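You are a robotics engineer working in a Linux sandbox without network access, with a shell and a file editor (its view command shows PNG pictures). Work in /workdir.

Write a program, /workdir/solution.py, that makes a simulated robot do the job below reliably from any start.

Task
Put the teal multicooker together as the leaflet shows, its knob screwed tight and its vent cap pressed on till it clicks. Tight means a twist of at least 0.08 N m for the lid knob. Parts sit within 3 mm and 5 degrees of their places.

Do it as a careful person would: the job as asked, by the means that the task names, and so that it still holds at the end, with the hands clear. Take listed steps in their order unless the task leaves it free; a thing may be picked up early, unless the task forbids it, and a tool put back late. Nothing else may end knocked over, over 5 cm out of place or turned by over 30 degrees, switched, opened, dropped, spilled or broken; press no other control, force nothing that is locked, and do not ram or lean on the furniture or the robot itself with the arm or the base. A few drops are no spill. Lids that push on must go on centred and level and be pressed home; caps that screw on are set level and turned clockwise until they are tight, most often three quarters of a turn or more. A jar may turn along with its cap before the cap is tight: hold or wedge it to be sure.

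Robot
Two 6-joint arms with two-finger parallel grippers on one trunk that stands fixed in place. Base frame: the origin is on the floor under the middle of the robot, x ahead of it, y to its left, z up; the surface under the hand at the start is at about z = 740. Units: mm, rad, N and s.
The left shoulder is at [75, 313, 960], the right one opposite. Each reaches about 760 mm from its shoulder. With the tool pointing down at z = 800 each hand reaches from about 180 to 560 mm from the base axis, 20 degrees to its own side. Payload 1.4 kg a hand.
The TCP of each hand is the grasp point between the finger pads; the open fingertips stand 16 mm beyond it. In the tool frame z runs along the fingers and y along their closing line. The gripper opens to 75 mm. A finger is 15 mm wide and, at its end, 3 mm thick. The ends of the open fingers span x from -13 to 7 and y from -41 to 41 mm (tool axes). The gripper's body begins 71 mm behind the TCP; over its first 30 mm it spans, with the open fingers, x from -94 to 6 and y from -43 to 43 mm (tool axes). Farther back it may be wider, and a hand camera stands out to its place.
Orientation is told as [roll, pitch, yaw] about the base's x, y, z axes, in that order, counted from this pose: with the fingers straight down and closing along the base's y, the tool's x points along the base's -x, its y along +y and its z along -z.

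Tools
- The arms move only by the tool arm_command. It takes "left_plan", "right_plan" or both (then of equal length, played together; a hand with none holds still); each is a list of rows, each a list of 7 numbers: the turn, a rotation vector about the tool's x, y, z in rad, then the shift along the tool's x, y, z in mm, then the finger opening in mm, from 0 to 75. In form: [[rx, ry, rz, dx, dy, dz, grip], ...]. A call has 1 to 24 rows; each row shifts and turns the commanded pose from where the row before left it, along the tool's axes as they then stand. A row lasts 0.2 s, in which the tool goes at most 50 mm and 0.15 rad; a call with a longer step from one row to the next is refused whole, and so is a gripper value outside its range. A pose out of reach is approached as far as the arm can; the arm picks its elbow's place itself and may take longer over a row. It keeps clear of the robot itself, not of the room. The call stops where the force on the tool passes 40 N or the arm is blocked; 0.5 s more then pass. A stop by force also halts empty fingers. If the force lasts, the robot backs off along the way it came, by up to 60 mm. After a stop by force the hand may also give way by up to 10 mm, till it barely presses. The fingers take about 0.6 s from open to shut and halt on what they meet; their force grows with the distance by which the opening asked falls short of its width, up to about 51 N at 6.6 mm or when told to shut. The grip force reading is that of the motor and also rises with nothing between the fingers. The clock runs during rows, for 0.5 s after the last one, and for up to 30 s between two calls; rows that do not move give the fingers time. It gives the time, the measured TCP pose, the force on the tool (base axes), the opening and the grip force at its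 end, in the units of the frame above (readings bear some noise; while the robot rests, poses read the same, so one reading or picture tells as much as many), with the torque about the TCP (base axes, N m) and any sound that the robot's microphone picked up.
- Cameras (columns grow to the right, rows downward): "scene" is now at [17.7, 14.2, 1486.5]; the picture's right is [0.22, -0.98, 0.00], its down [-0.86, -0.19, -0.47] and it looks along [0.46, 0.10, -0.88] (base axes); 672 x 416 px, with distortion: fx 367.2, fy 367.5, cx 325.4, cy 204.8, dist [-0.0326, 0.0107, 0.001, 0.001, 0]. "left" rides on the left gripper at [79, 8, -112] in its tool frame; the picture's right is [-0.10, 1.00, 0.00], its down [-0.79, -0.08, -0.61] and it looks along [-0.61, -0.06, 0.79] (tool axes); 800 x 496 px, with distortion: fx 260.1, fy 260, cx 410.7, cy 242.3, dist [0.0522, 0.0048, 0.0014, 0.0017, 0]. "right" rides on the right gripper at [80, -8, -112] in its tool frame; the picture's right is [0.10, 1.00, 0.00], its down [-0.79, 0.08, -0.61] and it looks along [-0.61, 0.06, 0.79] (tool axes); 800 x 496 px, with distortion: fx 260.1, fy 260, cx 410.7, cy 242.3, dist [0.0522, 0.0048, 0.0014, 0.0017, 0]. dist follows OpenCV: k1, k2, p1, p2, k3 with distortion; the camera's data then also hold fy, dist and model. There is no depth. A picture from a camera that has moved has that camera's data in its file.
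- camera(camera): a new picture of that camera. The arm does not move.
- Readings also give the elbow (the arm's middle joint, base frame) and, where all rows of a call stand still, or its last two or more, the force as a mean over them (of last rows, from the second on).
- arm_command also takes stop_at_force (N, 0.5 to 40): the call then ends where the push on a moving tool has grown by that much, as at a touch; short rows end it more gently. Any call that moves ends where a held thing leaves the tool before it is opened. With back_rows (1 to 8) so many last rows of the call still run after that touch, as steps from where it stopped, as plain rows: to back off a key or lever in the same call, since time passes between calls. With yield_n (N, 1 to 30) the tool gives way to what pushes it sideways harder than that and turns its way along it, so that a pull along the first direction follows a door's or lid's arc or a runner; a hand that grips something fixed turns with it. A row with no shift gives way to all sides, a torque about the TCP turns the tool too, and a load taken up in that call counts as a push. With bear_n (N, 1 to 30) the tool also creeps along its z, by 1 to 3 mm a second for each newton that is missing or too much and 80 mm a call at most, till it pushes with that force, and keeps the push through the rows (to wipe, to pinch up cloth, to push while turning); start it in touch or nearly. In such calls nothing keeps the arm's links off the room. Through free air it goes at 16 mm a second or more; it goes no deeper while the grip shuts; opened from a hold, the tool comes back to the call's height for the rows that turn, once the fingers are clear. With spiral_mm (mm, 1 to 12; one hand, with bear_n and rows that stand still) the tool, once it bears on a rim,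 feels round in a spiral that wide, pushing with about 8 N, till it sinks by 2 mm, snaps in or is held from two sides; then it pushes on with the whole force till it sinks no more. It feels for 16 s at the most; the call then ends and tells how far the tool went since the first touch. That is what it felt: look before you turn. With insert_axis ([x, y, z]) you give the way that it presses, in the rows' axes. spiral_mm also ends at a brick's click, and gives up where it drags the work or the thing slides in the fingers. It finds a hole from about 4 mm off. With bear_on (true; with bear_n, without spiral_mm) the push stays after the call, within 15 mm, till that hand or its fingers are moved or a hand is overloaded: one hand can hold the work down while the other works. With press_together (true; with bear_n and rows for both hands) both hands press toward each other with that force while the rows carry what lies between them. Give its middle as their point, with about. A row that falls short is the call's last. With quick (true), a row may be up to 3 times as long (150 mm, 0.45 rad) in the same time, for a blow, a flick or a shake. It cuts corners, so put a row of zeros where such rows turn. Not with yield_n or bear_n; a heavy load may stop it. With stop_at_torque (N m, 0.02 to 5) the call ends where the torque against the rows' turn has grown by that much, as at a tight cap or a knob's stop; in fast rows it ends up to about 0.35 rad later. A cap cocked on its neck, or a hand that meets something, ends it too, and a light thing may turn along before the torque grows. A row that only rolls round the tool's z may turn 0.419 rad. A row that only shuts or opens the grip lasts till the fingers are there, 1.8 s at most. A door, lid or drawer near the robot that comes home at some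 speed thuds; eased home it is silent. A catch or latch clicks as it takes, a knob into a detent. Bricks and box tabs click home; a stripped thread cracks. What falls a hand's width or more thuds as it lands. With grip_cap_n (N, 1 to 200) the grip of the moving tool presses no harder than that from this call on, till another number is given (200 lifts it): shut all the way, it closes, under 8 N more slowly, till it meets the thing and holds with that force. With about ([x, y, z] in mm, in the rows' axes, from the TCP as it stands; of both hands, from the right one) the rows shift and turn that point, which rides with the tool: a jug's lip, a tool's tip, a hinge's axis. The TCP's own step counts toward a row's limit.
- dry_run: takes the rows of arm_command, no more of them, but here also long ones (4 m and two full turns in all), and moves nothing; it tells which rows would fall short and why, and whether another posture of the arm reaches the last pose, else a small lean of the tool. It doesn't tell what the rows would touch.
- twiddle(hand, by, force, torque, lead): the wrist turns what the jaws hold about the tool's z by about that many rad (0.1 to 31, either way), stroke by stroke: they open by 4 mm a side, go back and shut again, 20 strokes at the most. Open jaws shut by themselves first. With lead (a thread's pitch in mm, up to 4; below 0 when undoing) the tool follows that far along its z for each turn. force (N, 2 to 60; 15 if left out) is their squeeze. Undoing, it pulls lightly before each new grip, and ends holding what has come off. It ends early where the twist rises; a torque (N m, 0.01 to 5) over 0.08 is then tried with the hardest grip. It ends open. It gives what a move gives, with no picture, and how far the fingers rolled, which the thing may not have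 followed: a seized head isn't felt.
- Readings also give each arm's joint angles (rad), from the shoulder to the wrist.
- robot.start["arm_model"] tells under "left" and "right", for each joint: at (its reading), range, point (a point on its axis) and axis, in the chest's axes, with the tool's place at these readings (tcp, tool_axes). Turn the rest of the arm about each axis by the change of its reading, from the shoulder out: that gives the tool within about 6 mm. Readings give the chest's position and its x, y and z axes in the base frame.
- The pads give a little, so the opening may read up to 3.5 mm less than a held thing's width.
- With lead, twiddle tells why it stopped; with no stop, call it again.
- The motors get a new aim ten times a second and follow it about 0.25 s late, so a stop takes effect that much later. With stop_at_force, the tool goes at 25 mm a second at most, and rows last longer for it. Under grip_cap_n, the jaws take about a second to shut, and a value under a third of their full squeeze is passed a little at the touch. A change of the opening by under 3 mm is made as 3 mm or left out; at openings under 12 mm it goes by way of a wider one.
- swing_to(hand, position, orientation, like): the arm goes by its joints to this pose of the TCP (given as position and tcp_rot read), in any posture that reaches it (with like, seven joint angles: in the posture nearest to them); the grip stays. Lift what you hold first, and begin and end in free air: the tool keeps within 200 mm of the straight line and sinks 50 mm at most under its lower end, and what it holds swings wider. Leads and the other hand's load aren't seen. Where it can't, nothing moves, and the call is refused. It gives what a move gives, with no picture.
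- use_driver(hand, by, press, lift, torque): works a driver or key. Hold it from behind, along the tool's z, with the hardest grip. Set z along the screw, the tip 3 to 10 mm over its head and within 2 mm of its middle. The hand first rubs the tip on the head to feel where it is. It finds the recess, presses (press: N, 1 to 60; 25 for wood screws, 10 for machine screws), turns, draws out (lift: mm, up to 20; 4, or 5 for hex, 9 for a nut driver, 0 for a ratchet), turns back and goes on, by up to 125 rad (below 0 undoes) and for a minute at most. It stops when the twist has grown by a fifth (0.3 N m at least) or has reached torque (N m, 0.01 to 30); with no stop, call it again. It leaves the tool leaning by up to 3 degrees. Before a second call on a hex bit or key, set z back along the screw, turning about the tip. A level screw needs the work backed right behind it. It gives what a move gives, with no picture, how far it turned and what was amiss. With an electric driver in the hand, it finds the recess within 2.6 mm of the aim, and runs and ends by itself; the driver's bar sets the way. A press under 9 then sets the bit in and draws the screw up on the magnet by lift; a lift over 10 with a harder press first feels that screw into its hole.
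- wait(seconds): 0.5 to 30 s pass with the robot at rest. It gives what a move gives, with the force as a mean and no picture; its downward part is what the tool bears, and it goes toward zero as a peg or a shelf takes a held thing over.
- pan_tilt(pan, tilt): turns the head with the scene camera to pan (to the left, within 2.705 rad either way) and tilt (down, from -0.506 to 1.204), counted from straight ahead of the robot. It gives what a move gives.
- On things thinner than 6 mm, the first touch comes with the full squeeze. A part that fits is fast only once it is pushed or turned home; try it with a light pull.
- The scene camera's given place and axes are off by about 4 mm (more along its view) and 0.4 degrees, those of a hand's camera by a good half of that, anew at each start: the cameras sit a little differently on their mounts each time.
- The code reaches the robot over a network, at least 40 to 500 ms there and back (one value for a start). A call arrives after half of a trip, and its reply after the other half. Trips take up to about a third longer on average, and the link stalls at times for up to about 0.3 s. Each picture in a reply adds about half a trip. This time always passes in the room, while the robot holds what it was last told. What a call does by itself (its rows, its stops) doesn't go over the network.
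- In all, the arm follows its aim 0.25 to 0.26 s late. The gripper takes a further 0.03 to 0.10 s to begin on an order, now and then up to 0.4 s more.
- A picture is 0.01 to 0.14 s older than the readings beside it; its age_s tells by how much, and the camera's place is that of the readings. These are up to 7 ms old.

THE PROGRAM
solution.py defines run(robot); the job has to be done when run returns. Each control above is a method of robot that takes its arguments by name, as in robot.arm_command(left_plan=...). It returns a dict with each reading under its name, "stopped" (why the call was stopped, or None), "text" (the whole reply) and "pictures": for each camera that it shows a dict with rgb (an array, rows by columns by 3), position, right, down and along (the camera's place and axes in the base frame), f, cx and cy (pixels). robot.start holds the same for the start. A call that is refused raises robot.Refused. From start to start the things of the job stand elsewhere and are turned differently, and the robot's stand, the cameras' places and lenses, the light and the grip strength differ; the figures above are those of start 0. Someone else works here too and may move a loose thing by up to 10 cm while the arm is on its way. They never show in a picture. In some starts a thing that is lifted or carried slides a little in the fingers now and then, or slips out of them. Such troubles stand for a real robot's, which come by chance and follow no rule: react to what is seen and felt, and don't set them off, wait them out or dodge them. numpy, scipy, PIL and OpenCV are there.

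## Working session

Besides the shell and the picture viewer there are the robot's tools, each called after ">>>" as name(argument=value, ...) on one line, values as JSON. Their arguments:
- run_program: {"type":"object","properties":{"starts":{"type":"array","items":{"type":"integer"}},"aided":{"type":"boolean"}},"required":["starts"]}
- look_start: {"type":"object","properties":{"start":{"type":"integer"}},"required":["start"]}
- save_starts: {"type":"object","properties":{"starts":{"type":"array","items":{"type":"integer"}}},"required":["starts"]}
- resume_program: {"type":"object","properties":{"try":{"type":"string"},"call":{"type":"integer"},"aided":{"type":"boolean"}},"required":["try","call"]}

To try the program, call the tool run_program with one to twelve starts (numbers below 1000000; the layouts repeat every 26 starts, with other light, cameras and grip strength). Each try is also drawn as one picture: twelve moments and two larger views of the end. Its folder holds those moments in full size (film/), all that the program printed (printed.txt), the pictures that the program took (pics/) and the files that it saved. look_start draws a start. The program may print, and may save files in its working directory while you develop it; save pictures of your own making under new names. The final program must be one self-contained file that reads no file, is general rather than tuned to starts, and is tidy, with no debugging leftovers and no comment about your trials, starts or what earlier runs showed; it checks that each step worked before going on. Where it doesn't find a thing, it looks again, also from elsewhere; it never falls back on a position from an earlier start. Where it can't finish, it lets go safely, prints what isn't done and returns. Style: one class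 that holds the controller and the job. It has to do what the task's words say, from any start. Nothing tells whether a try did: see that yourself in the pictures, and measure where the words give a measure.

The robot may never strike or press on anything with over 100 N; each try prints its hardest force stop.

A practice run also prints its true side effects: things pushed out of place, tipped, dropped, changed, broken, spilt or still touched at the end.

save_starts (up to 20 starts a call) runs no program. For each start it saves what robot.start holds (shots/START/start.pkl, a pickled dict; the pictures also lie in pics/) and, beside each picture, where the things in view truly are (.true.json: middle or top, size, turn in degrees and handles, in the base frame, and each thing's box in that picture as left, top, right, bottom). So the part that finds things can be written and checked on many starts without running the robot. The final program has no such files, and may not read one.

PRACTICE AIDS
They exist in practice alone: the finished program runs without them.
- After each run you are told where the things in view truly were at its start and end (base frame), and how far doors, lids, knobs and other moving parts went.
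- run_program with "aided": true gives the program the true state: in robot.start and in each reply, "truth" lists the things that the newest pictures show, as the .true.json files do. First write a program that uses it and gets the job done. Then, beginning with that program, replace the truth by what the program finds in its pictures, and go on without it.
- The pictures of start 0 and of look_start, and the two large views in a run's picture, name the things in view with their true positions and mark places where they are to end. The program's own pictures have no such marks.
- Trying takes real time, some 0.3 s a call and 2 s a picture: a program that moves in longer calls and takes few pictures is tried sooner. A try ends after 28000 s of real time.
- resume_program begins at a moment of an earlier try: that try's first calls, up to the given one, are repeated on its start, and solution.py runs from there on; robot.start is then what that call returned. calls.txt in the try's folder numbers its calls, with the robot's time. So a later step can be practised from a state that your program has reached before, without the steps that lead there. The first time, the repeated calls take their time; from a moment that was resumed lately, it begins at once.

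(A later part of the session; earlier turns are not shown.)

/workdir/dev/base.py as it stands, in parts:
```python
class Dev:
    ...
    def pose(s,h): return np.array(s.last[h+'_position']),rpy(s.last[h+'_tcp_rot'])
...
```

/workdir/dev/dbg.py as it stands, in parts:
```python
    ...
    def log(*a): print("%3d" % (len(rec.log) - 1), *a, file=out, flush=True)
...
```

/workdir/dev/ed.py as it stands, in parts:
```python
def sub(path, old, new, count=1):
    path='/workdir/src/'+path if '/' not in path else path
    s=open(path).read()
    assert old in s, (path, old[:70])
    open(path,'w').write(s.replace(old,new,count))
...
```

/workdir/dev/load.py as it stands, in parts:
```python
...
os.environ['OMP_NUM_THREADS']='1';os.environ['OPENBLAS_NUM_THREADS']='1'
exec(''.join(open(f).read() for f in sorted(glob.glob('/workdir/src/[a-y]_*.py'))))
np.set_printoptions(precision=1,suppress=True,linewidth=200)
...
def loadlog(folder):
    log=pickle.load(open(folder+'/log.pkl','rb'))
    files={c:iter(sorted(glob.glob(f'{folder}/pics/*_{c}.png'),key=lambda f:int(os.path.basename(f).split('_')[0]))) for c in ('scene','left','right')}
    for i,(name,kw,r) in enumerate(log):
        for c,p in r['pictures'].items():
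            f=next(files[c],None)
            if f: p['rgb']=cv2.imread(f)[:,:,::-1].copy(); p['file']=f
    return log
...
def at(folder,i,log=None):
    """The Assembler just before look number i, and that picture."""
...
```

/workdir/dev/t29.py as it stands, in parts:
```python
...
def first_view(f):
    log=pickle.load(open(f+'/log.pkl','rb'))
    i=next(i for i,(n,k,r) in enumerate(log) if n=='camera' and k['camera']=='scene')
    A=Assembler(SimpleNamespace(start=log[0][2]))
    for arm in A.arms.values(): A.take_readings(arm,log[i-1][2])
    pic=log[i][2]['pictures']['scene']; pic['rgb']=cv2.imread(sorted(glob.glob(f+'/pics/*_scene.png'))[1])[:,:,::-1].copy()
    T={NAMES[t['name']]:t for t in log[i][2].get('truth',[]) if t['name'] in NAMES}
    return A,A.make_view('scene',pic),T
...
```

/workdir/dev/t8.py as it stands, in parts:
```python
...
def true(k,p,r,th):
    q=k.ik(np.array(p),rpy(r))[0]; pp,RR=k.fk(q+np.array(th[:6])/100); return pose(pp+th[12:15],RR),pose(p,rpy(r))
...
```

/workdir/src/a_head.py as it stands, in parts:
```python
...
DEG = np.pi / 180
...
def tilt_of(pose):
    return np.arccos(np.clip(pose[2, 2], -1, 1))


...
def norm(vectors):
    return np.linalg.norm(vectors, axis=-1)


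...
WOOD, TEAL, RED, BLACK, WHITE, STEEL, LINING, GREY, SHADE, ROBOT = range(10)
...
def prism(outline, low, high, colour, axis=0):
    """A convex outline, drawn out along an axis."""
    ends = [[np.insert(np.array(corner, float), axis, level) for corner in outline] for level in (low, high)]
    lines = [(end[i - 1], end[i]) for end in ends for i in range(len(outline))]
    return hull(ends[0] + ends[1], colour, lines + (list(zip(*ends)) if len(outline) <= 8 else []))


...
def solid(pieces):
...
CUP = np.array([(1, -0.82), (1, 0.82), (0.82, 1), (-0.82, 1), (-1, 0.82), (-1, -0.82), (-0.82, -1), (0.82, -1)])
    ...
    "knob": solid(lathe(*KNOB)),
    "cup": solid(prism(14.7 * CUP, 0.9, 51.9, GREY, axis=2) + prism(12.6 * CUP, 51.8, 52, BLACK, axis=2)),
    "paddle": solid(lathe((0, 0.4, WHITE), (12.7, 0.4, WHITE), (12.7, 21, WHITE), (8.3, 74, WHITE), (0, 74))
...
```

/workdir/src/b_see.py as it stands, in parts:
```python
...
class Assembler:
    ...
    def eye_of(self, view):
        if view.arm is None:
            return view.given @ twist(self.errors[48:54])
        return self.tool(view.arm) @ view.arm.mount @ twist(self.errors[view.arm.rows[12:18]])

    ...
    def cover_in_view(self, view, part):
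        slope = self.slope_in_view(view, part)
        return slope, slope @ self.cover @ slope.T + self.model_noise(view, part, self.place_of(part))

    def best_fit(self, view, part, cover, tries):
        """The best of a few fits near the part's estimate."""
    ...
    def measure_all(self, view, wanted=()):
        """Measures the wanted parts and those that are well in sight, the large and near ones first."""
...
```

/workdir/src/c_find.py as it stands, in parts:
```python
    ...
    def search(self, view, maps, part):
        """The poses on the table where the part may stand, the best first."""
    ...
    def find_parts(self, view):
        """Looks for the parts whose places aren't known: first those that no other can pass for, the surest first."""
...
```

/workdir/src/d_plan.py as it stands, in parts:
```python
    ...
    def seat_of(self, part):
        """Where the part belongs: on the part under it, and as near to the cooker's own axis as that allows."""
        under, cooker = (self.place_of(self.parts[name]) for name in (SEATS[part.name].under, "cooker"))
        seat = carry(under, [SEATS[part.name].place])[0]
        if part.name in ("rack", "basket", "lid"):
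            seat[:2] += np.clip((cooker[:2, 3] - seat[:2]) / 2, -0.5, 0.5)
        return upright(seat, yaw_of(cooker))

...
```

```bash
cd /workdir && grep -vE "^ *[0-9]+ +(slide|travel)" runs/043_start241/trace.txt | grep -v ONSEAT | cut -c1-230 | head -45; echo ...; grep -n -B22 -A14 "RECOVER" runs/043_start241/trace.txt | cut -c1-260; tail -2 runs/043_start241/trace.txt
```

```text
 81 look scene coo0.81 pot0.90 lid0.89 bas0.85 pad0.95 cup0.99 kno0.19 cap0.99 
 81 FORGET knob
 81 FOUND scene rack [ 478.2 -100.8  740. ] yaw 0 share 0.70 [468.0, -97.0, 779.0]
 83 look left coo0.74 pot0.85 pad0.90 bas0.86 lid0.83 rac0.42 cup0.98 
 86 look right coo0.70 lid0.78 pot0.71 rac0.51 bas0.53 
 89 look left coo0.59 pot0.88 bas0.81 lid0.88 rac0.26 
 92 look right coo0.69 lid0.83 pot0.98 rac0.59 
 95 look left coo0.70 pot0.86 bas0.95 
 98 look right lid0.86 rac0.35 
102 look left coo0.93 pot0.82 lid0.89 rac0.41 
107 look right coo0.67 pot0.89 bas0.68 pad0.73 cup0.76 
111 look left bas0.93 pad0.91 cup0.92 
114 look right  
117 look left coo0.68 pot0.85 lid0.84 bas0.75 rac0.31 
120 look right coo0.68 pot0.65 lid0.72 rac0.52 bas0.67 
120 TAKE rack right cost 0.7 heading 30 kind 0 tilt 24 spot None yaw 120 t 14
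122 look right rac0.97 bas0.40 pad0.73 cup0.80  | rack [476.2 -98.1 755.5]  ERR [-1.4 -4.   3.7] ttilt 20
125 look scene coo0.79 pot0.88 lid0.87 bas0.85 pad0.95 rac0.99 cup0.99 cap0.99 
125 TAKE rack right cost 0.8 heading 15 kind 0 tilt 24 spot None yaw 135 t 15
127 look right rac0.98 bas0.39 cup0.47  | rack [477.4 -97.3 756.1]  ERR [-0.1 -3.3  4.4] ttilt 20
130 look right rac0.90 bas0.39 cup0.44  | rack [477.6 -97.1 756.3]  ERR [ 0.3 -3.1  4.5] ttilt 20
132 look right rac0.84 bas0.58 cup0.51  | rack [477.6 -97.  756.3]  ERR [ 0.3 -3.   4.6] ttilt 20
134   fingers 0 15.2
135 look right rac0.86 bas0.58 cup0.56  | rack [477.5 -97.2 756.2]  inhand [10.7 -0.2 35.9] [ 0.4  0.6 -0.2] ERR [ 0.4 -3.9  4.6] ttilt 19
138 look right rac0.78 bas0.46 cup0.75  | rack [476.1 -97.3 775.3]  inhand [10.7 -0.1 35.9] [ 0.4  0.6 -0.1] ERR [ 1.1 -4.   5.7] ttilt 19
138 INSERT rack
140 look right coo0.43 rac0.84 pot0.68 bas0.75 pad0.79  | rack [334.   81.  886.8] off [  1.5  -1.3 102.8] tilt 0.3 yaw 0.0 inhand [10.7 -0.2 35.7] [ 0.6  0.4 -0. ] ERR [ 0.9 -4.   4.8] ttilt 1 | cooker [332.8  81.9 740. ]  ERR [ 
143 look right coo0.82 rac0.84 pot0.72 bas0.71 pad0.82  | rack [333.5  83.1 873.4] off [ 1.1  0.8 89.4] tilt 0.3 yaw 0.0 inhand [10.7 -0.2 35.8] [0.6 0.4 0. ] ERR [ 1.4 -3.9  5.4] ttilt 1 | cooker [332.7  81.9 740. ]  ERR [ 0.1 -4
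152 look right coo0.58 pot0.79  | rack [331.9  82.8 789.2] off [-0.5  0.5  5. ] tilt 0.2 yaw 0.0 inhand [10.7 -0.2 35.8] [ 0.6  0.4 -0. ] ERR [ 1.  -4.1  5.2] ttilt 0 | cooker [332.7  81.7 740. ]  ERR [ 0.1 -4.3  2.4] ttilt 0 dyaw
154 LETGO
156   fingers 28.2 27.8
158 look right coo0.64 pot0.82 rac0.82 bas0.82 pad0.85  | cooker [332.6  81.8 740. ]  ERR [ 0.  -4.2  2.4] ttilt 0 dyaw 0 | pot [331.9  82.9 779.9] off [-0.7  1.1  0.4] tilt 0.3 yaw 0.0 ERR [ 0.1 -4.   0.4] ttilt 0 | rack [331.5  
160 look scene coo0.79 pot0.87 lid0.88 rac1.00 bas0.85 pad0.95 cup0.99 cap0.99 
160 FOUND scene knob [504.3 -93.2 740. ] yaw 0 share 1.00 [503.0, -90.0, 755.0]
160 CENTRED rack True [-1.2  0.8] true [-1.5  0. ] [-0.5  1. ]
161 look scene coo0.80 pot0.87 lid0.87 rac1.00 bas0.85 pad0.94 cup0.99 kno1.00 cap0.99 
161 TAKE basket left cost 1.1 heading 315 kind 0 tilt 8 spot None yaw 90 t 20
163 look left coo0.53 bas0.95 lid0.60  | basket [538.2 282.2 740. ]  ERR [ 0.2 -2.8  0. ] ttilt 0
167 look left bas0.91 lid0.69  | basket [538.4 282.7 740. ]  ERR [ 0.4 -2.3  0. ] ttilt 0
170 look left bas0.91 lid0.54  | basket [538.5 282.8 740. ]  ERR [ 0.5 -2.2  0. ] ttilt 0
172   fingers 0 3.7
173 look left bas0.90 lid0.56  | basket [540.1 282.  741.7]  inhand [ 0.4 65.1 39. ] [-1.5  0.   0.2] ERR [-0.3 -1.4 -0.4] ttilt 2
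176 look left bas0.86 lid0.67  | basket [541.5 282.1 764.4]  inhand [-0.2 65.1 38.9] [-1.7  0.1  0.2] ERR [ 0.  -1.4  1.4] ttilt 2
176 INSERT basket
178 look left coo0.69 bas0.87 pot0.71 lid0.96  | basket [329.9  87.8 886. ] off [-2.5  5.3 39.1] tilt 0.5 yaw 0.0 inhand [-0.4 65.1 38.9] [-1.6  0.1  0.2] ERR [ 0. -4.  1.] ttilt 0 | cooker [332.7  81.9 740. ]  ERR [ 0.1 -4.1  2.4
...
401-493 look left coo0.76 cup0.83  | cup [338.4 202.5 824.6] off [ 5.5 15.2 49.9] tilt 0.5 yaw 0.6 inhand [25.4 -0.6 39.2] [-0.3 -0.  -0.1] ERR [-0.7 -3.7  0.1] ttilt 1 dyaw 1 | cooker [331.9  83.3 740. ]  ERR [-0.7 -2.7  2.4] ttilt 0 dyaw 0
402-494   slide l miss [-0.4  0.7  0.9] bias [  3  -8  18 -23   1  12] push 0.0 off [-0.4  0.7 34.2] tilt 0.1 yaw 0.0 
403-495 look left coo0.78 bas0.88 cup0.70  | cup [331.6 185.2 809. ] off [-1.3 -1.9 34.3] tilt 0.2 yaw -0.1 inhand [25.4 -0.7 39.1] [-0.3 -0.1 -0.1] ERR [-1.3 -2.7  0.5] ttilt 0 dyaw 0 | cooker [331.8  83.1 740. ]  ERR [-0.8 -2.9  2.4] ttilt 0 dyaw 0
404-496   slide l miss [-0.2 -1.7  1.5] bias [  0  -5  19 -24   1   9] push 0.0 off [-0.2 -1.7 32.8] tilt 0.1 yaw -0.1 
405-497   slide l miss [ 1.  -0.9  0.3] bias [ -2  -7  22 -25   1   7] push 0.0 off [ 1.  -0.9 28.6] tilt 0.1 yaw -0.0 
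406-498   slide l miss [ 1.  -0.9  0.4] bias [ -3  -9  26 -26   2   4] push 0.0 off [ 1.  -0.9 28.7] tilt 0.1 yaw -0.0 
407-499   slide l miss [-1.5 -0.1 -1. ] bias [ -4 -10  25 -26   2   4] push 0.0 off [-1.5 -0.1 26.8] tilt 0.3 yaw -0.0 
408-500   slide l miss [-2.4 -0.2 -2.3] bias [ -5 -12  20 -22   2   3] push 0.0 off [-2.4 -0.2 25.5] tilt 0.3 yaw -0.0 
409-501   slide l miss [-0.6 -0.6 -0.8] bias [ -7 -12  18 -20   3   3] push 0.0 off [-0.6 -0.6 27. ] tilt 0.0 yaw -0.2 
410-502   slide l miss [ 0.3  0.1 -0.6] bias [ -7 -13  18 -19   3   4] push 0.0 off [ 0.3  0.1 27.2] tilt 0.1 yaw -0.1 
411-503   slide l miss [ 3.  -0.1  6.4] bias [ -7 -13  18 -19   3   4] push 0.0 off [ 3.  -0.1 24.7] tilt 0.7 yaw -0.1 
412-504   slide l miss [2.9 0.3 6.3] bias [ -7 -13  18 -19   3   4] push -2.0 off [ 2.9  0.3 24.6] tilt 0.7 yaw -0.1 
413-506   WIGGLED 2 off [-1.3  1.2 18.5] tilt 0.3 yaw -0.1
414-507   slide l miss [0.3 0.4 4.3] bias [  1 -18  14 -10   3  13] push 0.0 off [0.3 0.4 7.8] tilt 0.2 yaw 0.3 
415-508   slide l miss [-0.   0.   7.1] bias [  1 -18  14 -10   3  13] push 0.0 off [-0.   0.   2.1] tilt 0.1 yaw 0.4 
416-509   slide l miss [-0.1 -0.   6.8] bias [  1 -18  14 -10   3  13] push -2.5 off [-0.1 -0.   1.8] tilt 0.0 yaw 0.4 
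417-510   slide l miss [-1.7 -0.3  1.3] bias [  1 -18  14 -10   3  13] push -0.0 off [-1.8 -0.3  3. ] tilt 0.4 yaw 0.4 
418-511 look left coo0.79 pot0.99 cup0.87  | cup [331.8 186.  776.6] off [-1.1 -1.   1.9] tilt 0.4 yaw 0.6 inhand [26.  -0.7 39.8] [-0.3 -0.1 -0.1] ERR [-1.  -2.9  1. ] ttilt 1 dyaw 1 | cooker [331.8  83.  740. ]  ERR [-0.8 -3.   2.4] ttilt 0 dyaw 0
419-511 LETGO
420-512   slide l miss [-0.   0.1  1.1] bias [  1 -18  14 -10   3  13] push -0.0 off [-1.1 -0.9  2.9] tilt 0.6 yaw 0.7 
421-513   fingers 42.2 42.2
422-515 look left coo0.81 bas0.82 cup0.58  | cooker [331.8  82.9 740. ]  ERR [-0.8 -3.   2.4] ttilt 0 dyaw 0 | cup [332.8 186.6 774.7] off [-0.1 -0.3  0. ] tilt 0.0 yaw 0.9 ERR [-0.2 -3.4  0.2] ttilt 0 dyaw 1
423:515 RECOVER Setback: the cup isn't down in its place.
424-518 look scene coo0.73 lid0.85 bas0.99 pad0.93 cup0.98 
425-518 TAKE cup left cost 8.7 heading 0 kind 0 tilt 60 spot None yaw 0 t 67
426-519   travel left [  -6.    21.4  221.7   80.2  260.5 -168.4] bias [ -2.4 -11.4  20.9 -14.3  -1.3   4.8]
427-520 look left coo0.80 pot0.97 lid0.73 bas0.78 cup0.83  | cup [332.9 191.6 776.1] off [-0.1  4.2  1.4] tilt 0.4 yaw 0.7 ERR [-0.1  1.4  1.5] ttilt 0 dyaw 1
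428-521   slide l miss [-3.  -0.4  1.1] bias [ -5  -3  16 -17   4   2] push 0.0  
429-522   slide l miss [-1.7 -0.6 -0.8] bias [ -8   0  12 -13   8  -2] push 0.0  
430-523   slide l miss [-0.   1.  -1.2] bias [ -7  -3  14 -16   9   1] push 0.0  
431-524 look left coo0.74 pot0.99 lid0.74 cup0.85  | cup [332.9 191.8 775.2] off [-0.2  4.4  0.5] tilt 1.3 yaw 0.4 ERR [-0.1  1.2  0.6] ttilt 0 dyaw 1
432-525   slide l miss [ 2.2 -0.5  2.2] bias [ -7  -2  17 -17   7   1] push 0.0  
433-526   slide l miss [ 0.3 -0.3  1.2] bias [ -6   0  16 -16   3   0] push 0.0  
434-527 look left coo0.78 pot1.00 cup0.91  | cup [332.9 191.5 774.9] off [-0.3  4.   0.2] tilt 1.3 yaw 0.5 ERR [-0.1  0.9  0.3] ttilt 0 dyaw 1
435-528   slide l miss [-0.1  0.8  0.6] bias [ -3   2  15 -17   1   2] push 0.0  
436-529   fingers 0 29.2
437-530 look left coo0.77 pot1.00 cup0.94  | cup [332.8 191.5 774.7] off [-0.2  4.1 -0. ] tilt 1.4 yaw 0.5 inhand [34.  -0.5 30. ] [-0.  -0.   0.4] ERR [-0.3  0.9  0.1] ttilt 1 dyaw 1
595 CENTRED lid True [0.4 1.8] true [-0.5  1. ] [0.5 0. ]
596 END pot[0.5 +0] rac[1.5 +1] bas[1.2 +0] lid[1.2 +0 y+0] cap[1.4 +0] kno[1.2 +0] cup[1.6 +0 y+0] pad[1.6 +0 y+0]
```

```bash
cd /workdir && sed -n 437,500p runs/043_start241/trace.txt | grep -v "slide" | cut -c1-250; python3 - <<'E'
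import cv2,numpy as np
a=[cv2.imread('/workdir/runs/043_start241/o%d.jpg'%i)[0:620,400:1200] for i in (511,515,520,527)]
cv2.imwrite('/workdir/v.png',np.vstack([np.hstack(a[:2]),np.hstack(a[2:])]))
E
```

```text
530 look left coo0.77 pot1.00 cup0.94  | cup [332.8 191.5 774.7] off [-0.2  4.1 -0. ] tilt 1.4 yaw 0.5 inhand [34.  -0.5 30. ] [-0.  -0.   0.4] ERR [-0.3  0.9  0.1] ttilt 1 dyaw 1
533 look left coo0.77 pot0.98 lid0.86 bas0.47 cup0.94  | cup [332.3 191.4 817. ] off [-0.7  3.7 42.3] tilt 1.2 yaw 0.4 inhand [33.5 -0.5 30.4] [-0.   0.   0.4] ERR [-0.7  0.8 -0.5] ttilt 0 dyaw 1
533 INSERT cup
534   travel left [ -11.4   30.8  216.2   91.7  262.3 -183.3] bias [ -3.4  -8.7  18.3 -19.1   5.9   4.5]
535 look left coo0.77 pot0.98 lid0.93 bas0.63 cup0.94  | cup [333.2 200.2 821.9] off [ 0.3 12.4 47.2] tilt 0.5 yaw -0.3 inhand [33.3 -0.5 30.7] [-0.   0.   0.4] ERR [0.2 1.  0.4] ttilt 1 dyaw 1 | cooker [331.9  83.8 740. ]  ERR [-0.7 -2.1  2.4] ttilt
538 look left coo0.80 pot0.99 bas0.43 lid0.79 cup0.70  | cup [333.1 188.6 807.7] off [ 0.2  0.9 33. ] tilt 0.3 yaw -0.0 inhand [33.3 -0.5 30.8] [-0.1  0.   0.4] ERR [0.1 0.5 0.1] ttilt 1 dyaw 0 | cooker [331.8  83.7 740. ]  ERR [-0.8 -2.2  2.4] ttilt
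545   WIGGLED 2 off [-0.8  2.7 14.5] tilt 1.1 yaw -0.1
549 look left coo0.80 cup0.87  | cup [332.2 190.5 775.3] off [-0.6  2.8  0.6] tilt 0.5 yaw -0.1 inhand [33.4 -0.5 30.8] [-0.1  0.   0.4] ERR [-0.8  0.3 -0.2] ttilt 1 dyaw 0 | cooker [331.8  83.7 740. ]  ERR [-0.8 -2.3  2.4] ttilt 0 dyaw 0
549 LETGO
551   fingers 42.2 42.2
553 look left coo0.75 pot0.98 lid0.89 bas0.54 cup0.79  | cooker [331.8  83.7 740. ]  ERR [-0.8 -2.3  2.4] ttilt 0 dyaw 0 | cup [332.6 188.8 774.8] off [-0.2  1.1  0.1] tilt 0.0 yaw 0.9 ERR [-0.4 -0.2  0.3] ttilt 0 dyaw 0
555 look scene coo0.72 lid0.86 bas0.99 pad0.95 cup0.98 
556 look scene coo0.73 lid0.85 bas0.99 pad0.91 cup0.98 
556 TAKE paddle left cost 4.9 heading 270 kind 0 tilt 8 spot None yaw 180 t 72
557   travel left [ -25.    78.7   94.   139.6  171.5 -125.1] bias [ -3.  -10.5  22.8  -9.8   0.9   3. ]
558 look left pad0.85 coo0.75 lid0.78 pot1.00 bas0.93 cup0.90  | paddle [492.9 431.6 740. ]  ERR [-1.1 -0.4  0.3] ttilt 0 dyaw -1
561 look left pad0.79 coo0.76 lid0.71 bas0.91 cup0.93  | paddle [492.9 431.7 740. ]  ERR [-1.1 -0.3  0.3] ttilt 0 dyaw -0
564 look left pad0.84 coo0.72 pot0.94 lid0.48 bas0.79 cup0.94  | paddle [492.7 431.9 740. ]  ERR [-1.3 -0.1  0.3] ttilt 0 dyaw 0
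565   fingers 0 3.0
566 look left pad0.79 coo0.71 pot0.93 lid0.32 bas0.85 cup0.94  | paddle [491.6 431.3 740.2]  inhand [ 13.5  -0.3 108.7] [-0.2  0.2  0.4] ERR [-0.4  0.1 -0.5] ttilt 0 dyaw 1
569 look left pad0.85 coo0.73 pot0.99 lid0.68 bas0.92 cup0.94  | paddle [490.9 431.1 761.9]  inhand [ 13.3  -0.4 108.3] [-0.2  0.1  0.4] ERR [-0.8 -0.   0.2] ttilt 0 dyaw 1
569 INSERT paddle
571   travel left [ 84.9  67.2 110.7 128.9 148.7  82. ] bias [ -2.6 -19.2  23.6 -16.9   3.5   4.2]
572 look left coo0.55 lid0.89 pad0.86 bas0.99  | paddle [329.4 -28.2 819.8] off [-1.5 -7.7 45.1] tilt 0.6 yaw 0.5 inhand [ 13.5  -0.6 107.9] [-0.1  0.2  0.3] ERR [ 0.1 -2.3  1.2] ttilt 0 dyaw 1 | cooker [332.   83.5 740. ]  ERR [-0.6 -2.5  2.4] ttilt
576 look left coo0.70 lid0.90 pad0.92 bas0.99  | paddle [330.7 -20.8 809. ] off [-0.7 -0.2 34.3] tilt 0.4 yaw -0.3 inhand [ 13.4  -0.6 107.7] [-0.1  0.1  0.3] ERR [ 0.4 -1.5  1.3] ttilt 1 dyaw 0 | cooker [332.   83.4 740. ]  ERR [-0.6 -2.5  2.4] ttil
586 look left coo0.64 lid0.83 pad0.88 bas0.99  | paddle [331.1 -20.9 776.2] off [-0.6 -0.4  1.5] tilt 0.2 yaw -0.3 inhand [ 13.4  -0.5 107.8] [-0.2  0.   0.3] ERR [-0.1 -1.8  0.5] ttilt 0 dyaw 1 | cooker [331.8  83.4 740. ]  ERR [-0.8 -2.6  2.4] ttil
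586 LETGO
588   fingers 18 18.1
590 look left coo0.70 lid0.94 bas0.99 pad0.91  | cooker [331.8  83.4 740. ]  ERR [-0.8 -2.6  2.4] ttilt 0 dyaw 1 | paddle [332.1 -20.8 774.7] off [ 0.3 -0.2  0. ] tilt 0.0 yaw -0.5 ERR [ 0.1 -1.8  0.1] ttilt 0 dyaw 1
592 look scene coo0.67 lid0.86 bas0.99 pad0.81 cup0.98 
593 look scene coo0.67 lid0.86 bas0.99 pad0.77 cup0.98 
594 look scene coo0.69 lid0.84 bas0.99 pad0.81 cup0.98 
```

View /workdir/v.png

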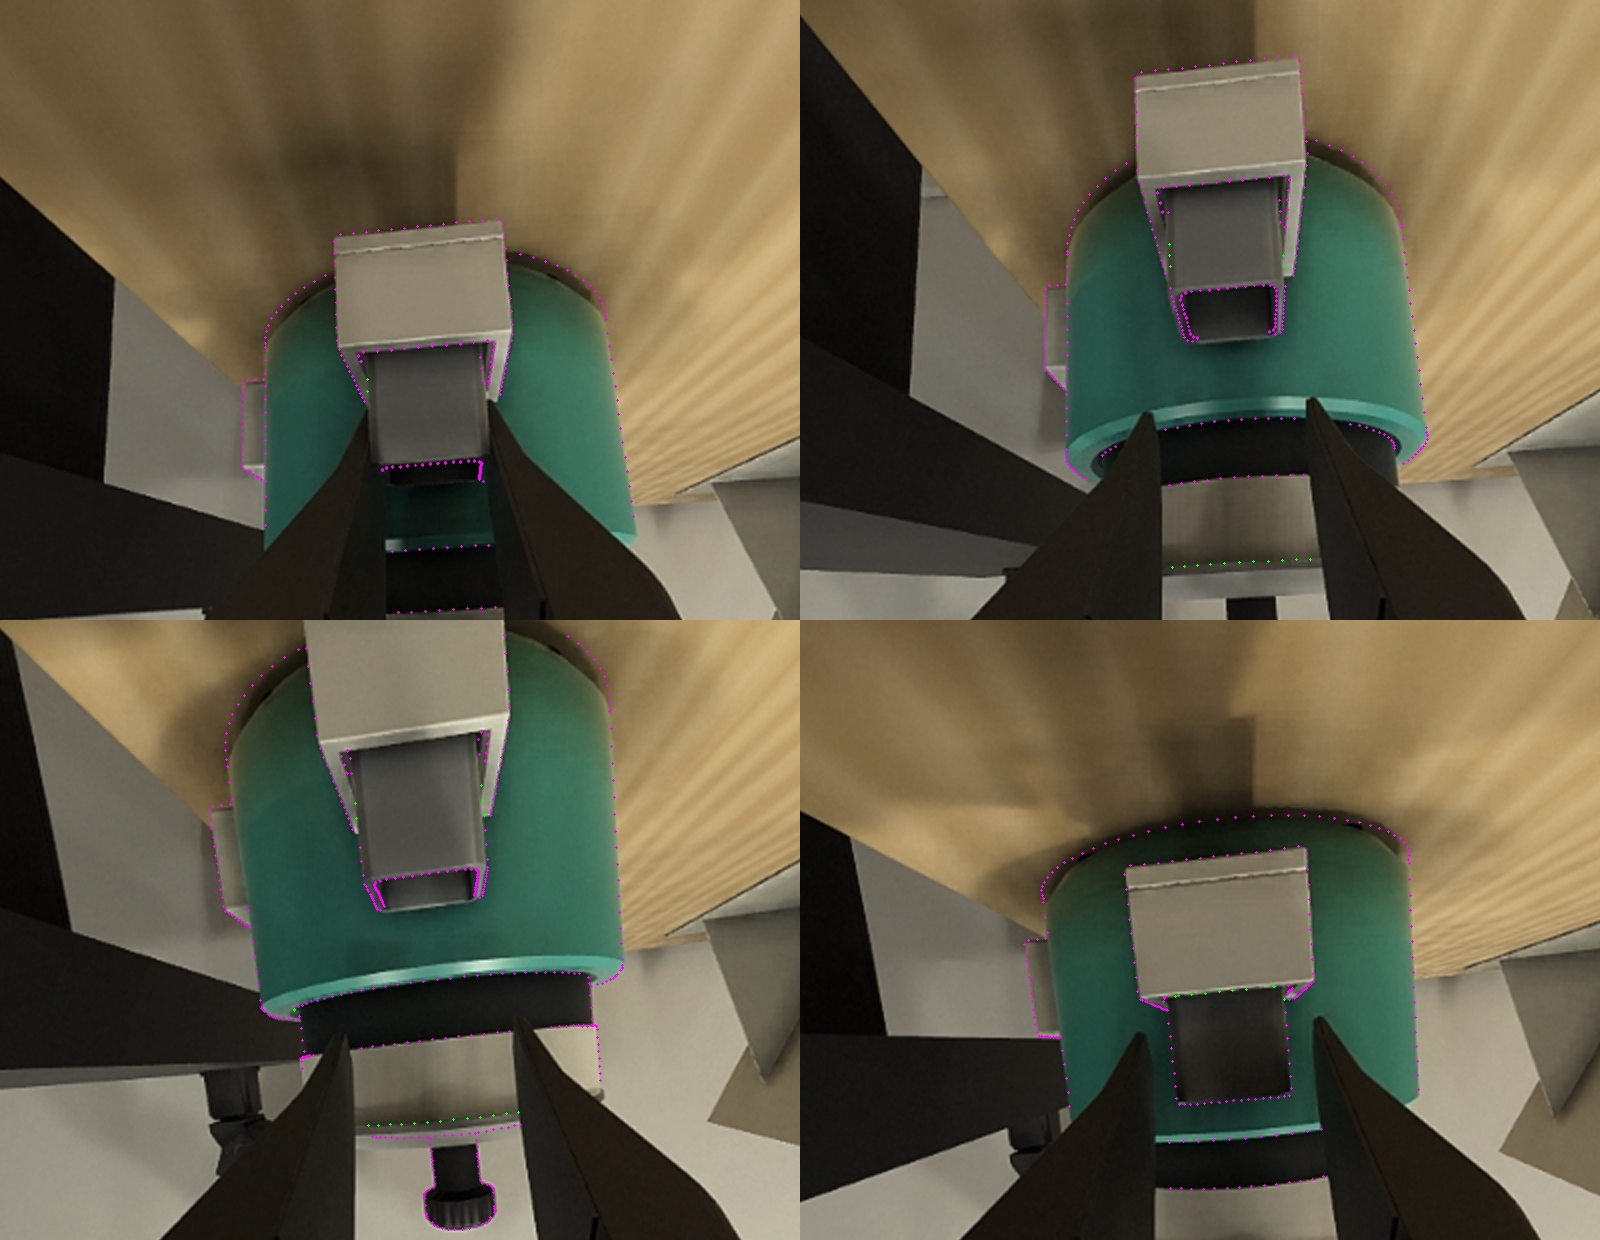

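```bash
cd /workdir && grep -H "isn't down\|didn't stay" runs/0[34]*/printed.txt | cut -c1-110; cat > dev/t54.py <<'E'
exec(open('/workdir/dev/load.py').read())
F='/workdir/runs/043_start241'
log0=loadlog('/workdir/runs/042_start241'); log=pickle.load(open(F+'/log.pkl','rb'))
n=sum(1 for x in log[:516] if 'left' in x[2]['pictures'])
files=sorted(glob.glob(F+'/pics/*_left.png'),key=lambda f:int(os.path.basename(f).split('_')[0]))
tot=sum(1 for x in log if 'left' in x[2]['pictures'])
log[515][2]['pictures']['left']['rgb']=cv2.imread(files[len(files)-1-(tot-n)])[:,:,::-1].copy(); log[0]=log0[0]
for rep in range(8):
    A,v=at(F,515,log); A.random=np.random.default_rng(rep); p=A.parts['cup']
    v.shares=A.measure_all(v,{'cooker','cup'})
    spread=np.diag([4,4,6,7*DEG,7*DEG,3*DEG])**2
    f=A.best_fit(v,p,A.cover_in_view(v,p)[1]+spread,4)
    print('%.2f'%v.shares['cup'],'%.2f'%f.share,(f.pose-A.seat_of(p))[:3,3],'tilt %.1f'%(tilt_of(f.pose)/DEG))
E
python3 dev/t54.py
```

```text
runs/042_start244/printed.txt:Setback: the knob isn't down in its place.
runs/043_start241/printed.txt:Setback: the cup isn't down in its place.
0.58 0.73 [0.3 5.7 3.6] tilt 0.7
0.58 0.73 [0.3 5.6 3.6] tilt 0.7
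0.58 0.73 [0.3 5.7 3.6] tilt 0.7
0.58 0.73 [0.3 5.7 3.6] tilt 0.7
0.58 0.71 [0.3 5.6 3.5] tilt 0.6
0.57 0.72 [0.3 5.7 3.6] tilt 0.7
0.58 0.73 [0.3 5.7 3.6] tilt 0.7
0.58 0.72 [0.3 5.6 3.6] tilt 0.7
```

```bash
cd /workdir && python3 - <<'E'
import json,glob
S=set()
for f in glob.glob('shots/*/pics/000_scene.true.json'):
    for t in json.load(open(f))['things']:
        if t['name']=='drip cup': S.add(tuple(t['size']))
print(S)
E
cat > dev/t55.py <<'E'
exec(open('/workdir/dev/load.py').read())
# cup model variants: share and offset along the line of sight, cup standing on the table or in its holder
import re
cases=[]
for d in sorted(glob.glob('/workdir/runs/042_*'))+sorted(glob.glob('/workdir/runs/039_*'))[:6]:
    L=[l for l in open(d+'/trace.txt') if ' look ' in l and '| cup' in l and 'scene' not in l]
    if not L: continue
    log=loadlog(d)
    for l in [L[0],L[2],L[-1]]:
        i=int(l.split()[0]); A,v=at(d,i,log); p=A.parts['cup']
        if p.holder: continue
        A.measure_all(v,{'cup','cooker'} if p.seated else {'cup'}); cases.append((A,v,p))
print(len(cases))
cov=np.diag([3,3,0.3,0.3*DEG,0.3*DEG,3*DEG])**2
for o,inn,h,c in [(14.7,12.6,51.9,.82),(15,12.6,51.9,.82),(15,13,51.9,.82),(14.7,13,51.9,.82),(15,13.3,51.9,.82),(15,13,52.5,.82),(15,13,51.3,.82),(15,13,51.9,.88),(15,13,51.9,.76),(15.3,13.3,51.9,.82)]:
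    C=np.array([(1,-c),(1,c),(c,1),(-c,1),(-1,c),(-1,-c),(-c,-1),(c,-1)])
    sh=solid(prism(o*C,0.9,h,GREY,axis=2)+prism(inn*C,h-.1,h+.1,BLACK,axis=2)); R=[]
    for A,v,p in cases:
        p.shape=sh; f=A.best_fit(v,p,cov,2)
        if f:
            s=A.eye_of(v)[:3,3]-p.pose[:3,3]; s[2]=0; s/=norm(s)
            R.append((p.seated,f.share,(f.pose-(A.seat_of(p) if p.seated else p.pose))[:3,3]@s))
    R=np.array(R); t=R[:,0]==0
    print(o,inn,h,c,'table share %.3f d %.1f'%(R[t,1].mean(),R[t,2].mean()),'seated share %.3f d %.1f+-%.1f'%(R[~t,1].mean(),R[~t,2].mean(),R[~t,2].std()))
E
python3 dev/t55.py
```

```text
{(30.0, 30.0, 52.0)}
45
14.7 12.6 51.9 0.82 table share 0.711 d -0.3 seated share 0.720 d 0.1+-1.0
15 12.6 51.9 0.82 table share 0.651 d -1.1 seated share 0.747 d -0.0+-0.9
15 13 51.9 0.82 table share 0.705 d -1.5 seated share 0.808 d -0.5+-0.8
14.7 13 51.9 0.82 table share 0.751 d -0.5 seated share 0.767 d -0.6+-0.9
15 13.3 51.9 0.82 table share 0.707 d -1.4 seated share 0.790 d -1.0+-0.9
15 13 52.5 0.82 table share 0.676 d -0.6 seated share 0.813 d 0.4+-0.8
15 13 51.3 0.82 table share 0.709 d -2.0 seated share 0.789 d -1.5+-0.9
15 13 51.9 0.88 table share 0.691 d -1.7 seated share 0.806 d -0.7+-0.8
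15 13 51.9 0.76 table share 0.702 d -1.0 seated share 0.780 d -0.6+-0.8
15.3 13.3 51.9 0.82 table share 0.642 d -1.0 seated share 0.795 d -1.3+-0.9
```

```bash
cd /workdir && sed -i 's/^for o,inn,h,c in .*/for o,inn,h,c in [(14.7,12.6,51.9,.82),(14.8,13,52.1,.82),(14.8,13,52.3,.82),(14.8,13.2,52.2,.82),(14.7,13.1,52.3,.82)]:/' dev/t55.py && python3 dev/t55.py; cat dev/t42.py
```

```text
45
14.7 12.6 51.9 0.82 table share 0.711 d -0.3 seated share 0.720 d 0.1+-1.0
14.8 13 52.1 0.82 table share 0.740 d -0.7 seated share 0.789 d -0.2+-0.9
14.8 13 52.3 0.82 table share 0.740 d -0.6 seated share 0.798 d 0.1+-0.9
14.8 13.2 52.2 0.82 table share 0.750 d -0.7 seated share 0.780 d -0.3+-0.9
14.7 13.1 52.3 0.82 table share 0.753 d -0.4 seated share 0.777 d -0.1+-0.9
"""find_parts on every first survey: what is missing or wrong"""
__name__='x'
exec(open('/workdir/dev/t29.py').read())
for f in sys.argv[1:]:
    if not os.path.exists(f+'/log.pkl'): continue
    try: A,v,T=first_view(f)
    except Exception as e: continue
    if len(T)<7: continue
    A.find_parts(v)
    bad=[n+(':missing' if p.pose is None else ':WRONG%s'%p.pose[:2,3]) for n,p in A.parts.items() if p.pose is None or n in T and norm(p.pose[:2,3]-T[n]['centre'][:2])>22]
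    print(os.path.basename(f),bad,'deepest %.0f'%(max(t['centre'][0] for t in T.values())-A.bounds.front),flush=True)
```

```bash
cd /workdir && python3 - <<'E'
exec(open('dev/ed.py').read())
sub('a_head.py','prism(14.7 * CUP, 0.9, 51.9, GREY, axis=2) + prism(12.6 * CUP, 51.8, 52, BLACK, axis=2)','prism(14.7 * CUP, 0.9, 52.2, GREY, axis=2) + prism(13.1 * CUP, 52.1, 52.3, BLACK, axis=2)')
E
awk 'length>120' src/*.py
(python3 dev/t42.py runs/039_* runs/038_* > /tmp/a.txt &  python3 dev/t42.py runs/042_* runs/035_* > /tmp/b.txt; wait); cat /tmp/a.txt /tmp/b.txt | grep -v "\[\]"; cat /tmp/a.txt /tmp/b.txt | wc -l
./mk.sh dev/rec.py dev/dbg.py dev/p10.py
```

```text
039_start227 ['paddle:missing'] deepest 345
039_start231 ['paddle:missing'] deepest 349
042_start255 ['cup:missing'] deepest 354
042_start257 ['paddle:missing'] deepest 356
035_start164 ['paddle:missing'] deepest 360
36
2107 solution.py
```

```bash
cd /workdir && for s in 039_start227 039_start231 042_start255 042_start257 035_start164; do echo $s; grep -E "FOUND .* (cup|paddle)" runs/$s/trace.txt | cut -c1-120; done
```

```text
039_start227
  4 FOUND scene cup [564.4 562.  740. ] yaw 4 share 0.99 [560.0, 551.0, 766.0]
  4 FOUND scene paddle [358.3 568.9 740. ] yaw 138 share 0.68 [356.0, 557.0, 807.0]
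039_start231
  4 FOUND scene cup [573.8 403.7 740. ] yaw 59 share 0.96 [569.0, 398.0, 766.0]
  4 FOUND scene paddle [427.4 254.8 740. ] yaw 85 share 0.79 [423.0, 250.0, 807.0]
042_start255
  4 FOUND scene paddle [493.2 414.7 740. ] yaw 58 share 0.91 [495.0, 418.0, 807.0]
  4 FOUND scene cup [374.8 451.7 740. ] yaw 32 share 0.99 [376.0, 453.0, 766.0]
042_start257
  4 FOUND scene cup [566.7 407.3 740. ] yaw 53 share 0.88 [569.0, 398.0, 766.0]
 12 FOUND left paddle [423.6 252.1 740. ] yaw 86 share 0.75 [423.0, 250.0, 807.0]
035_start164
  4 FOUND scene cup [501.  519.3 740. ] up yaw 43 share 0.99 [504.0, 507.0, 766.0]
  4 FOUND scene paddle [392.3 560.  740. ] up yaw 149 share 0.83 [396.0, 548.0, 807.0]
```

```bash
cd /workdir && cat dev/t29.py | head -30; sed 's#/workdir/src/#/workdir/dev/src_042/#' dev/load.py > /tmp/load_old.py; sed 's#/workdir/dev/load.py#/tmp/load_old.py#' dev/t29.py > /tmp/t29_old.py; sed 's#/workdir/dev/t29.py#/tmp/t29_old.py#' dev/t42.py > /tmp/t42_old.py; python3 /tmp/t42_old.py runs/039_start227 runs/039_start231 runs/042_start255 runs/042_start257 runs/035_start164; echo; python3 dev/t42.py runs/039_start227 runs/039_start231 runs/042_start255 runs/042_start257 runs/035_start164
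```

```text
"""finder on the first survey picture of run folders: every candidate with score and share"""
exec(open('/workdir/dev/load.py').read())
def first_view(f):
    log=pickle.load(open(f+'/log.pkl','rb'))
    i=next(i for i,(n,k,r) in enumerate(log) if n=='camera' and k['camera']=='scene')
    A=Assembler(SimpleNamespace(start=log[0][2]))
    for arm in A.arms.values(): A.take_readings(arm,log[i-1][2])
    pic=log[i][2]['pictures']['scene']; pic['rgb']=cv2.imread(sorted(glob.glob(f+'/pics/*_scene.png'))[1])[:,:,::-1].copy()
    T={NAMES[t['name']]:t for t in log[i][2].get('truth',[]) if t['name'] in NAMES}
    return A,A.make_view('scene',pic),T
if __name__=='__main__':
  for f in sys.argv[1:]:
    A,v,T=first_view(f); maps=A.plan_view(v); A.bounds=A.find_table(maps); free=A.clear_known(v,maps)
    o=os.path.basename(f)[4:]
    for n in ('rack','basket','lid'):
        p=A.parts[n]; cover=np.diag([5,5,0,0,0,8*DEG*bool(p.period)])**2+A.MODEL_NOISE; o+=' | '+n
        for score,pose in A.search(v,free,p):
            fit=A.fit(v,p,pose,cover); who=min(T,key=lambda k:norm(pose[:2,3]-T[k]['centre'][:2])) if T else '?'
            if T and norm(pose[:2,3]-T[who]['centre'][:2])>60: who='none'
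            o+=' %s:%.2f/%.2f'%(who[:3].upper() if who==n else who[:3],score,fit.share if fit else 0)
    print(o,flush=True)
039_start227 ['paddle:missing'] deepest 345
039_start231 [] deepest 349
042_start255 [] deepest 354
042_start257 ['paddle:missing'] deepest 356
035_start164 ['paddle:missing'] deepest 360

039_start227 ['paddle:missing'] deepest 345
039_start231 ['paddle:missing'] deepest 349
042_start255 ['cup:missing'] deepest 354
042_start257 ['paddle:missing'] deepest 356
035_start164 ['paddle:missing'] deepest 360
```

```bash
cd /workdir && cat > dev/t56.py <<'E'
__name__='x'
import sys
exec(open(sys.argv[1]).read())
for f in sys.argv[2:]:
  for rep in range(2):
    A,v,T=first_view(f); A.random=np.random.default_rng(rep)
    s0=A.sightings
    def s(view,maps,part):
        out=list(s0(view,maps,part))
        if part.name in('cup','paddle'):
            print('   ',part.name,[('%.2f'%a,'%.2f'%c.share,c.pose[:2,3].round()) for a,b,c in out],'| search',[('%.2f'%a,b[:2,3].round()) for a,b in A.search(view,maps,part)])
        return out
    A.sightings=s; print(f,T['cup']['centre'],T['paddle']['centre']); A.find_parts(v)
E
python3 dev/t56.py /tmp/t29_old.py runs/042_start255 runs/039_start231; echo NEW; python3 dev/t56.py dev/t29.py runs/042_start255 runs/039_start231
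```

```text
runs/042_start255 [376.0, 453.0, 766.0] [495.0, 418.0, 807.0]
    cup [('1.36', '0.99', array([374., 452.]))] | search [('0.38', array([372., 447.])), ('0.31', array([469., 247.])), ('0.20', array([ 575., -243.]))]
    paddle [('1.68', '0.91', array([493., 415.]))] | search [('0.76', array([492., 412.])), ('0.51', array([ 615., -172.])), ('0.50', array([680.,  69.]))]
runs/042_start255 [376.0, 453.0, 766.0] [495.0, 418.0, 807.0]
    cup [('1.36', '0.99', array([374., 453.]))] | search [('0.38', array([372., 447.])), ('0.29', array([469., 244.])), ('0.20', array([ 575., -243.]))]
    paddle [('1.68', '0.91', array([493., 416.]))] | search [('0.76', array([492., 412.])), ('0.50', array([680.,  69.])), ('0.50', array([ 615., -172.]))]
runs/039_start231 [569.0, 398.0, 766.0] [423.0, 250.0, 807.0]
    cup [('1.58', '0.96', array([574., 403.]))] | search [('0.62', array([569., 396.]))]
    paddle [] | search [('0.73', array([457., 272.])), ('0.53', array([654., -20.])), ('0.47', array([596.,  51.]))]
    paddle [('1.43', '0.79', array([428., 255.]))] | search [('0.73', array([457., 272.])), ('0.63', array([441., 259.])), ('0.53', array([654., -20.]))]
runs/039_start231 [569.0, 398.0, 766.0] [423.0, 250.0, 807.0]
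    cup [('1.58', '0.96', array([574., 403.]))] | search [('0.62', array([569., 396.]))]
    paddle [] | search [('0.73', array([457., 272.])), ('0.53', array([654., -20.])), ('0.47', array([596.,  51.]))]
    paddle [('1.43', '0.80', array([428., 255.]))] | search [('0.73', array([457., 272.])), ('0.63', array([441., 259.])), ('0.53', array([654., -20.]))]
NEW
runs/042_start255 [376.0, 453.0, 766.0] [495.0, 418.0, 807.0]
    cup [] | search [('0.34', array([372., 447.])), ('0.30', array([469., 247.])), ('0.20', array([ 575., -243.]))]
    paddle [('1.68', '0.91', array([493., 415.]))] | search [('0.76', array([492., 412.])), ('0.51', array([ 615., -172.])), ('0.50', array([680.,  69.]))]
    cup [] | search [('0.34', array([372., 447.])), ('0.29', array([469., 244.])), ('0.20', array([ 578., -245.]))]
runs/042_start255 [376.0, 453.0, 766.0] [495.0, 418.0, 807.0]
    cup [] | search [('0.34', array([372., 447.])), ('0.29', array([469., 244.])), ('0.20', array([ 575., -243.]))]
    paddle [('1.68', '0.91', array([493., 416.]))] | search [('0.76', array([492., 412.])), ('0.50', array([680.,  69.])), ('0.50', array([ 615., -172.]))]
    cup [] | search [('0.34', array([372., 447.])), ('0.28', array([469., 244.])), ('0.20', array([ 575., -243.]))]
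runs/039_start231 [569.0, 398.0, 766.0] [423.0, 250.0, 807.0]
    cup [('1.60', '0.99', array([574., 403.]))] | search [('0.61', array([571., 398.]))]
    paddle [] | search [('0.73', array([457., 272.])), ('0.53', array([654., -20.])), ('0.47', array([596.,  51.]))]
    paddle [] | search [('0.73', array([457., 272.])), ('0.53', array([654., -20.])), ('0.47', array([596.,  51.]))]
runs/039_start231 [569.0, 398.0, 766.0] [423.0, 250.0, 807.0]
    cup [('1.60', '0.99', array([574., 403.]))] | search [('0.61', array([571., 398.]))]
    paddle [] | search [('0.73', array([457., 272.])), ('0.53', array([654., -20.])), ('0.47', array([596.,  51.]))]
    paddle [] | search [('0.73', array([457., 272.])), ('0.53', array([654., -20.])), ('0.47', array([596.,  51.]))]
```

```bash
cd /workdir && python3 - <<'E'
exec(open('dev/ed.py').read())
sub('a_head.py','prism(14.7 * CUP, 0.9, 52.2, GREY, axis=2) + prism(13.1 * CUP, 52.1, 52.3, BLACK, axis=2)','prism(14.7 * CUP, 0.9, 51.9, GREY, axis=2) + prism(12.6 * CUP, 51.8, 52, BLACK, axis=2)')
E
diff -r dev/src_042 src | grep -c '^[<>]'; ./mk.sh dev/rec.py dev/dbg.py dev/p10.py
```

```text
53
2107 solution.py
```

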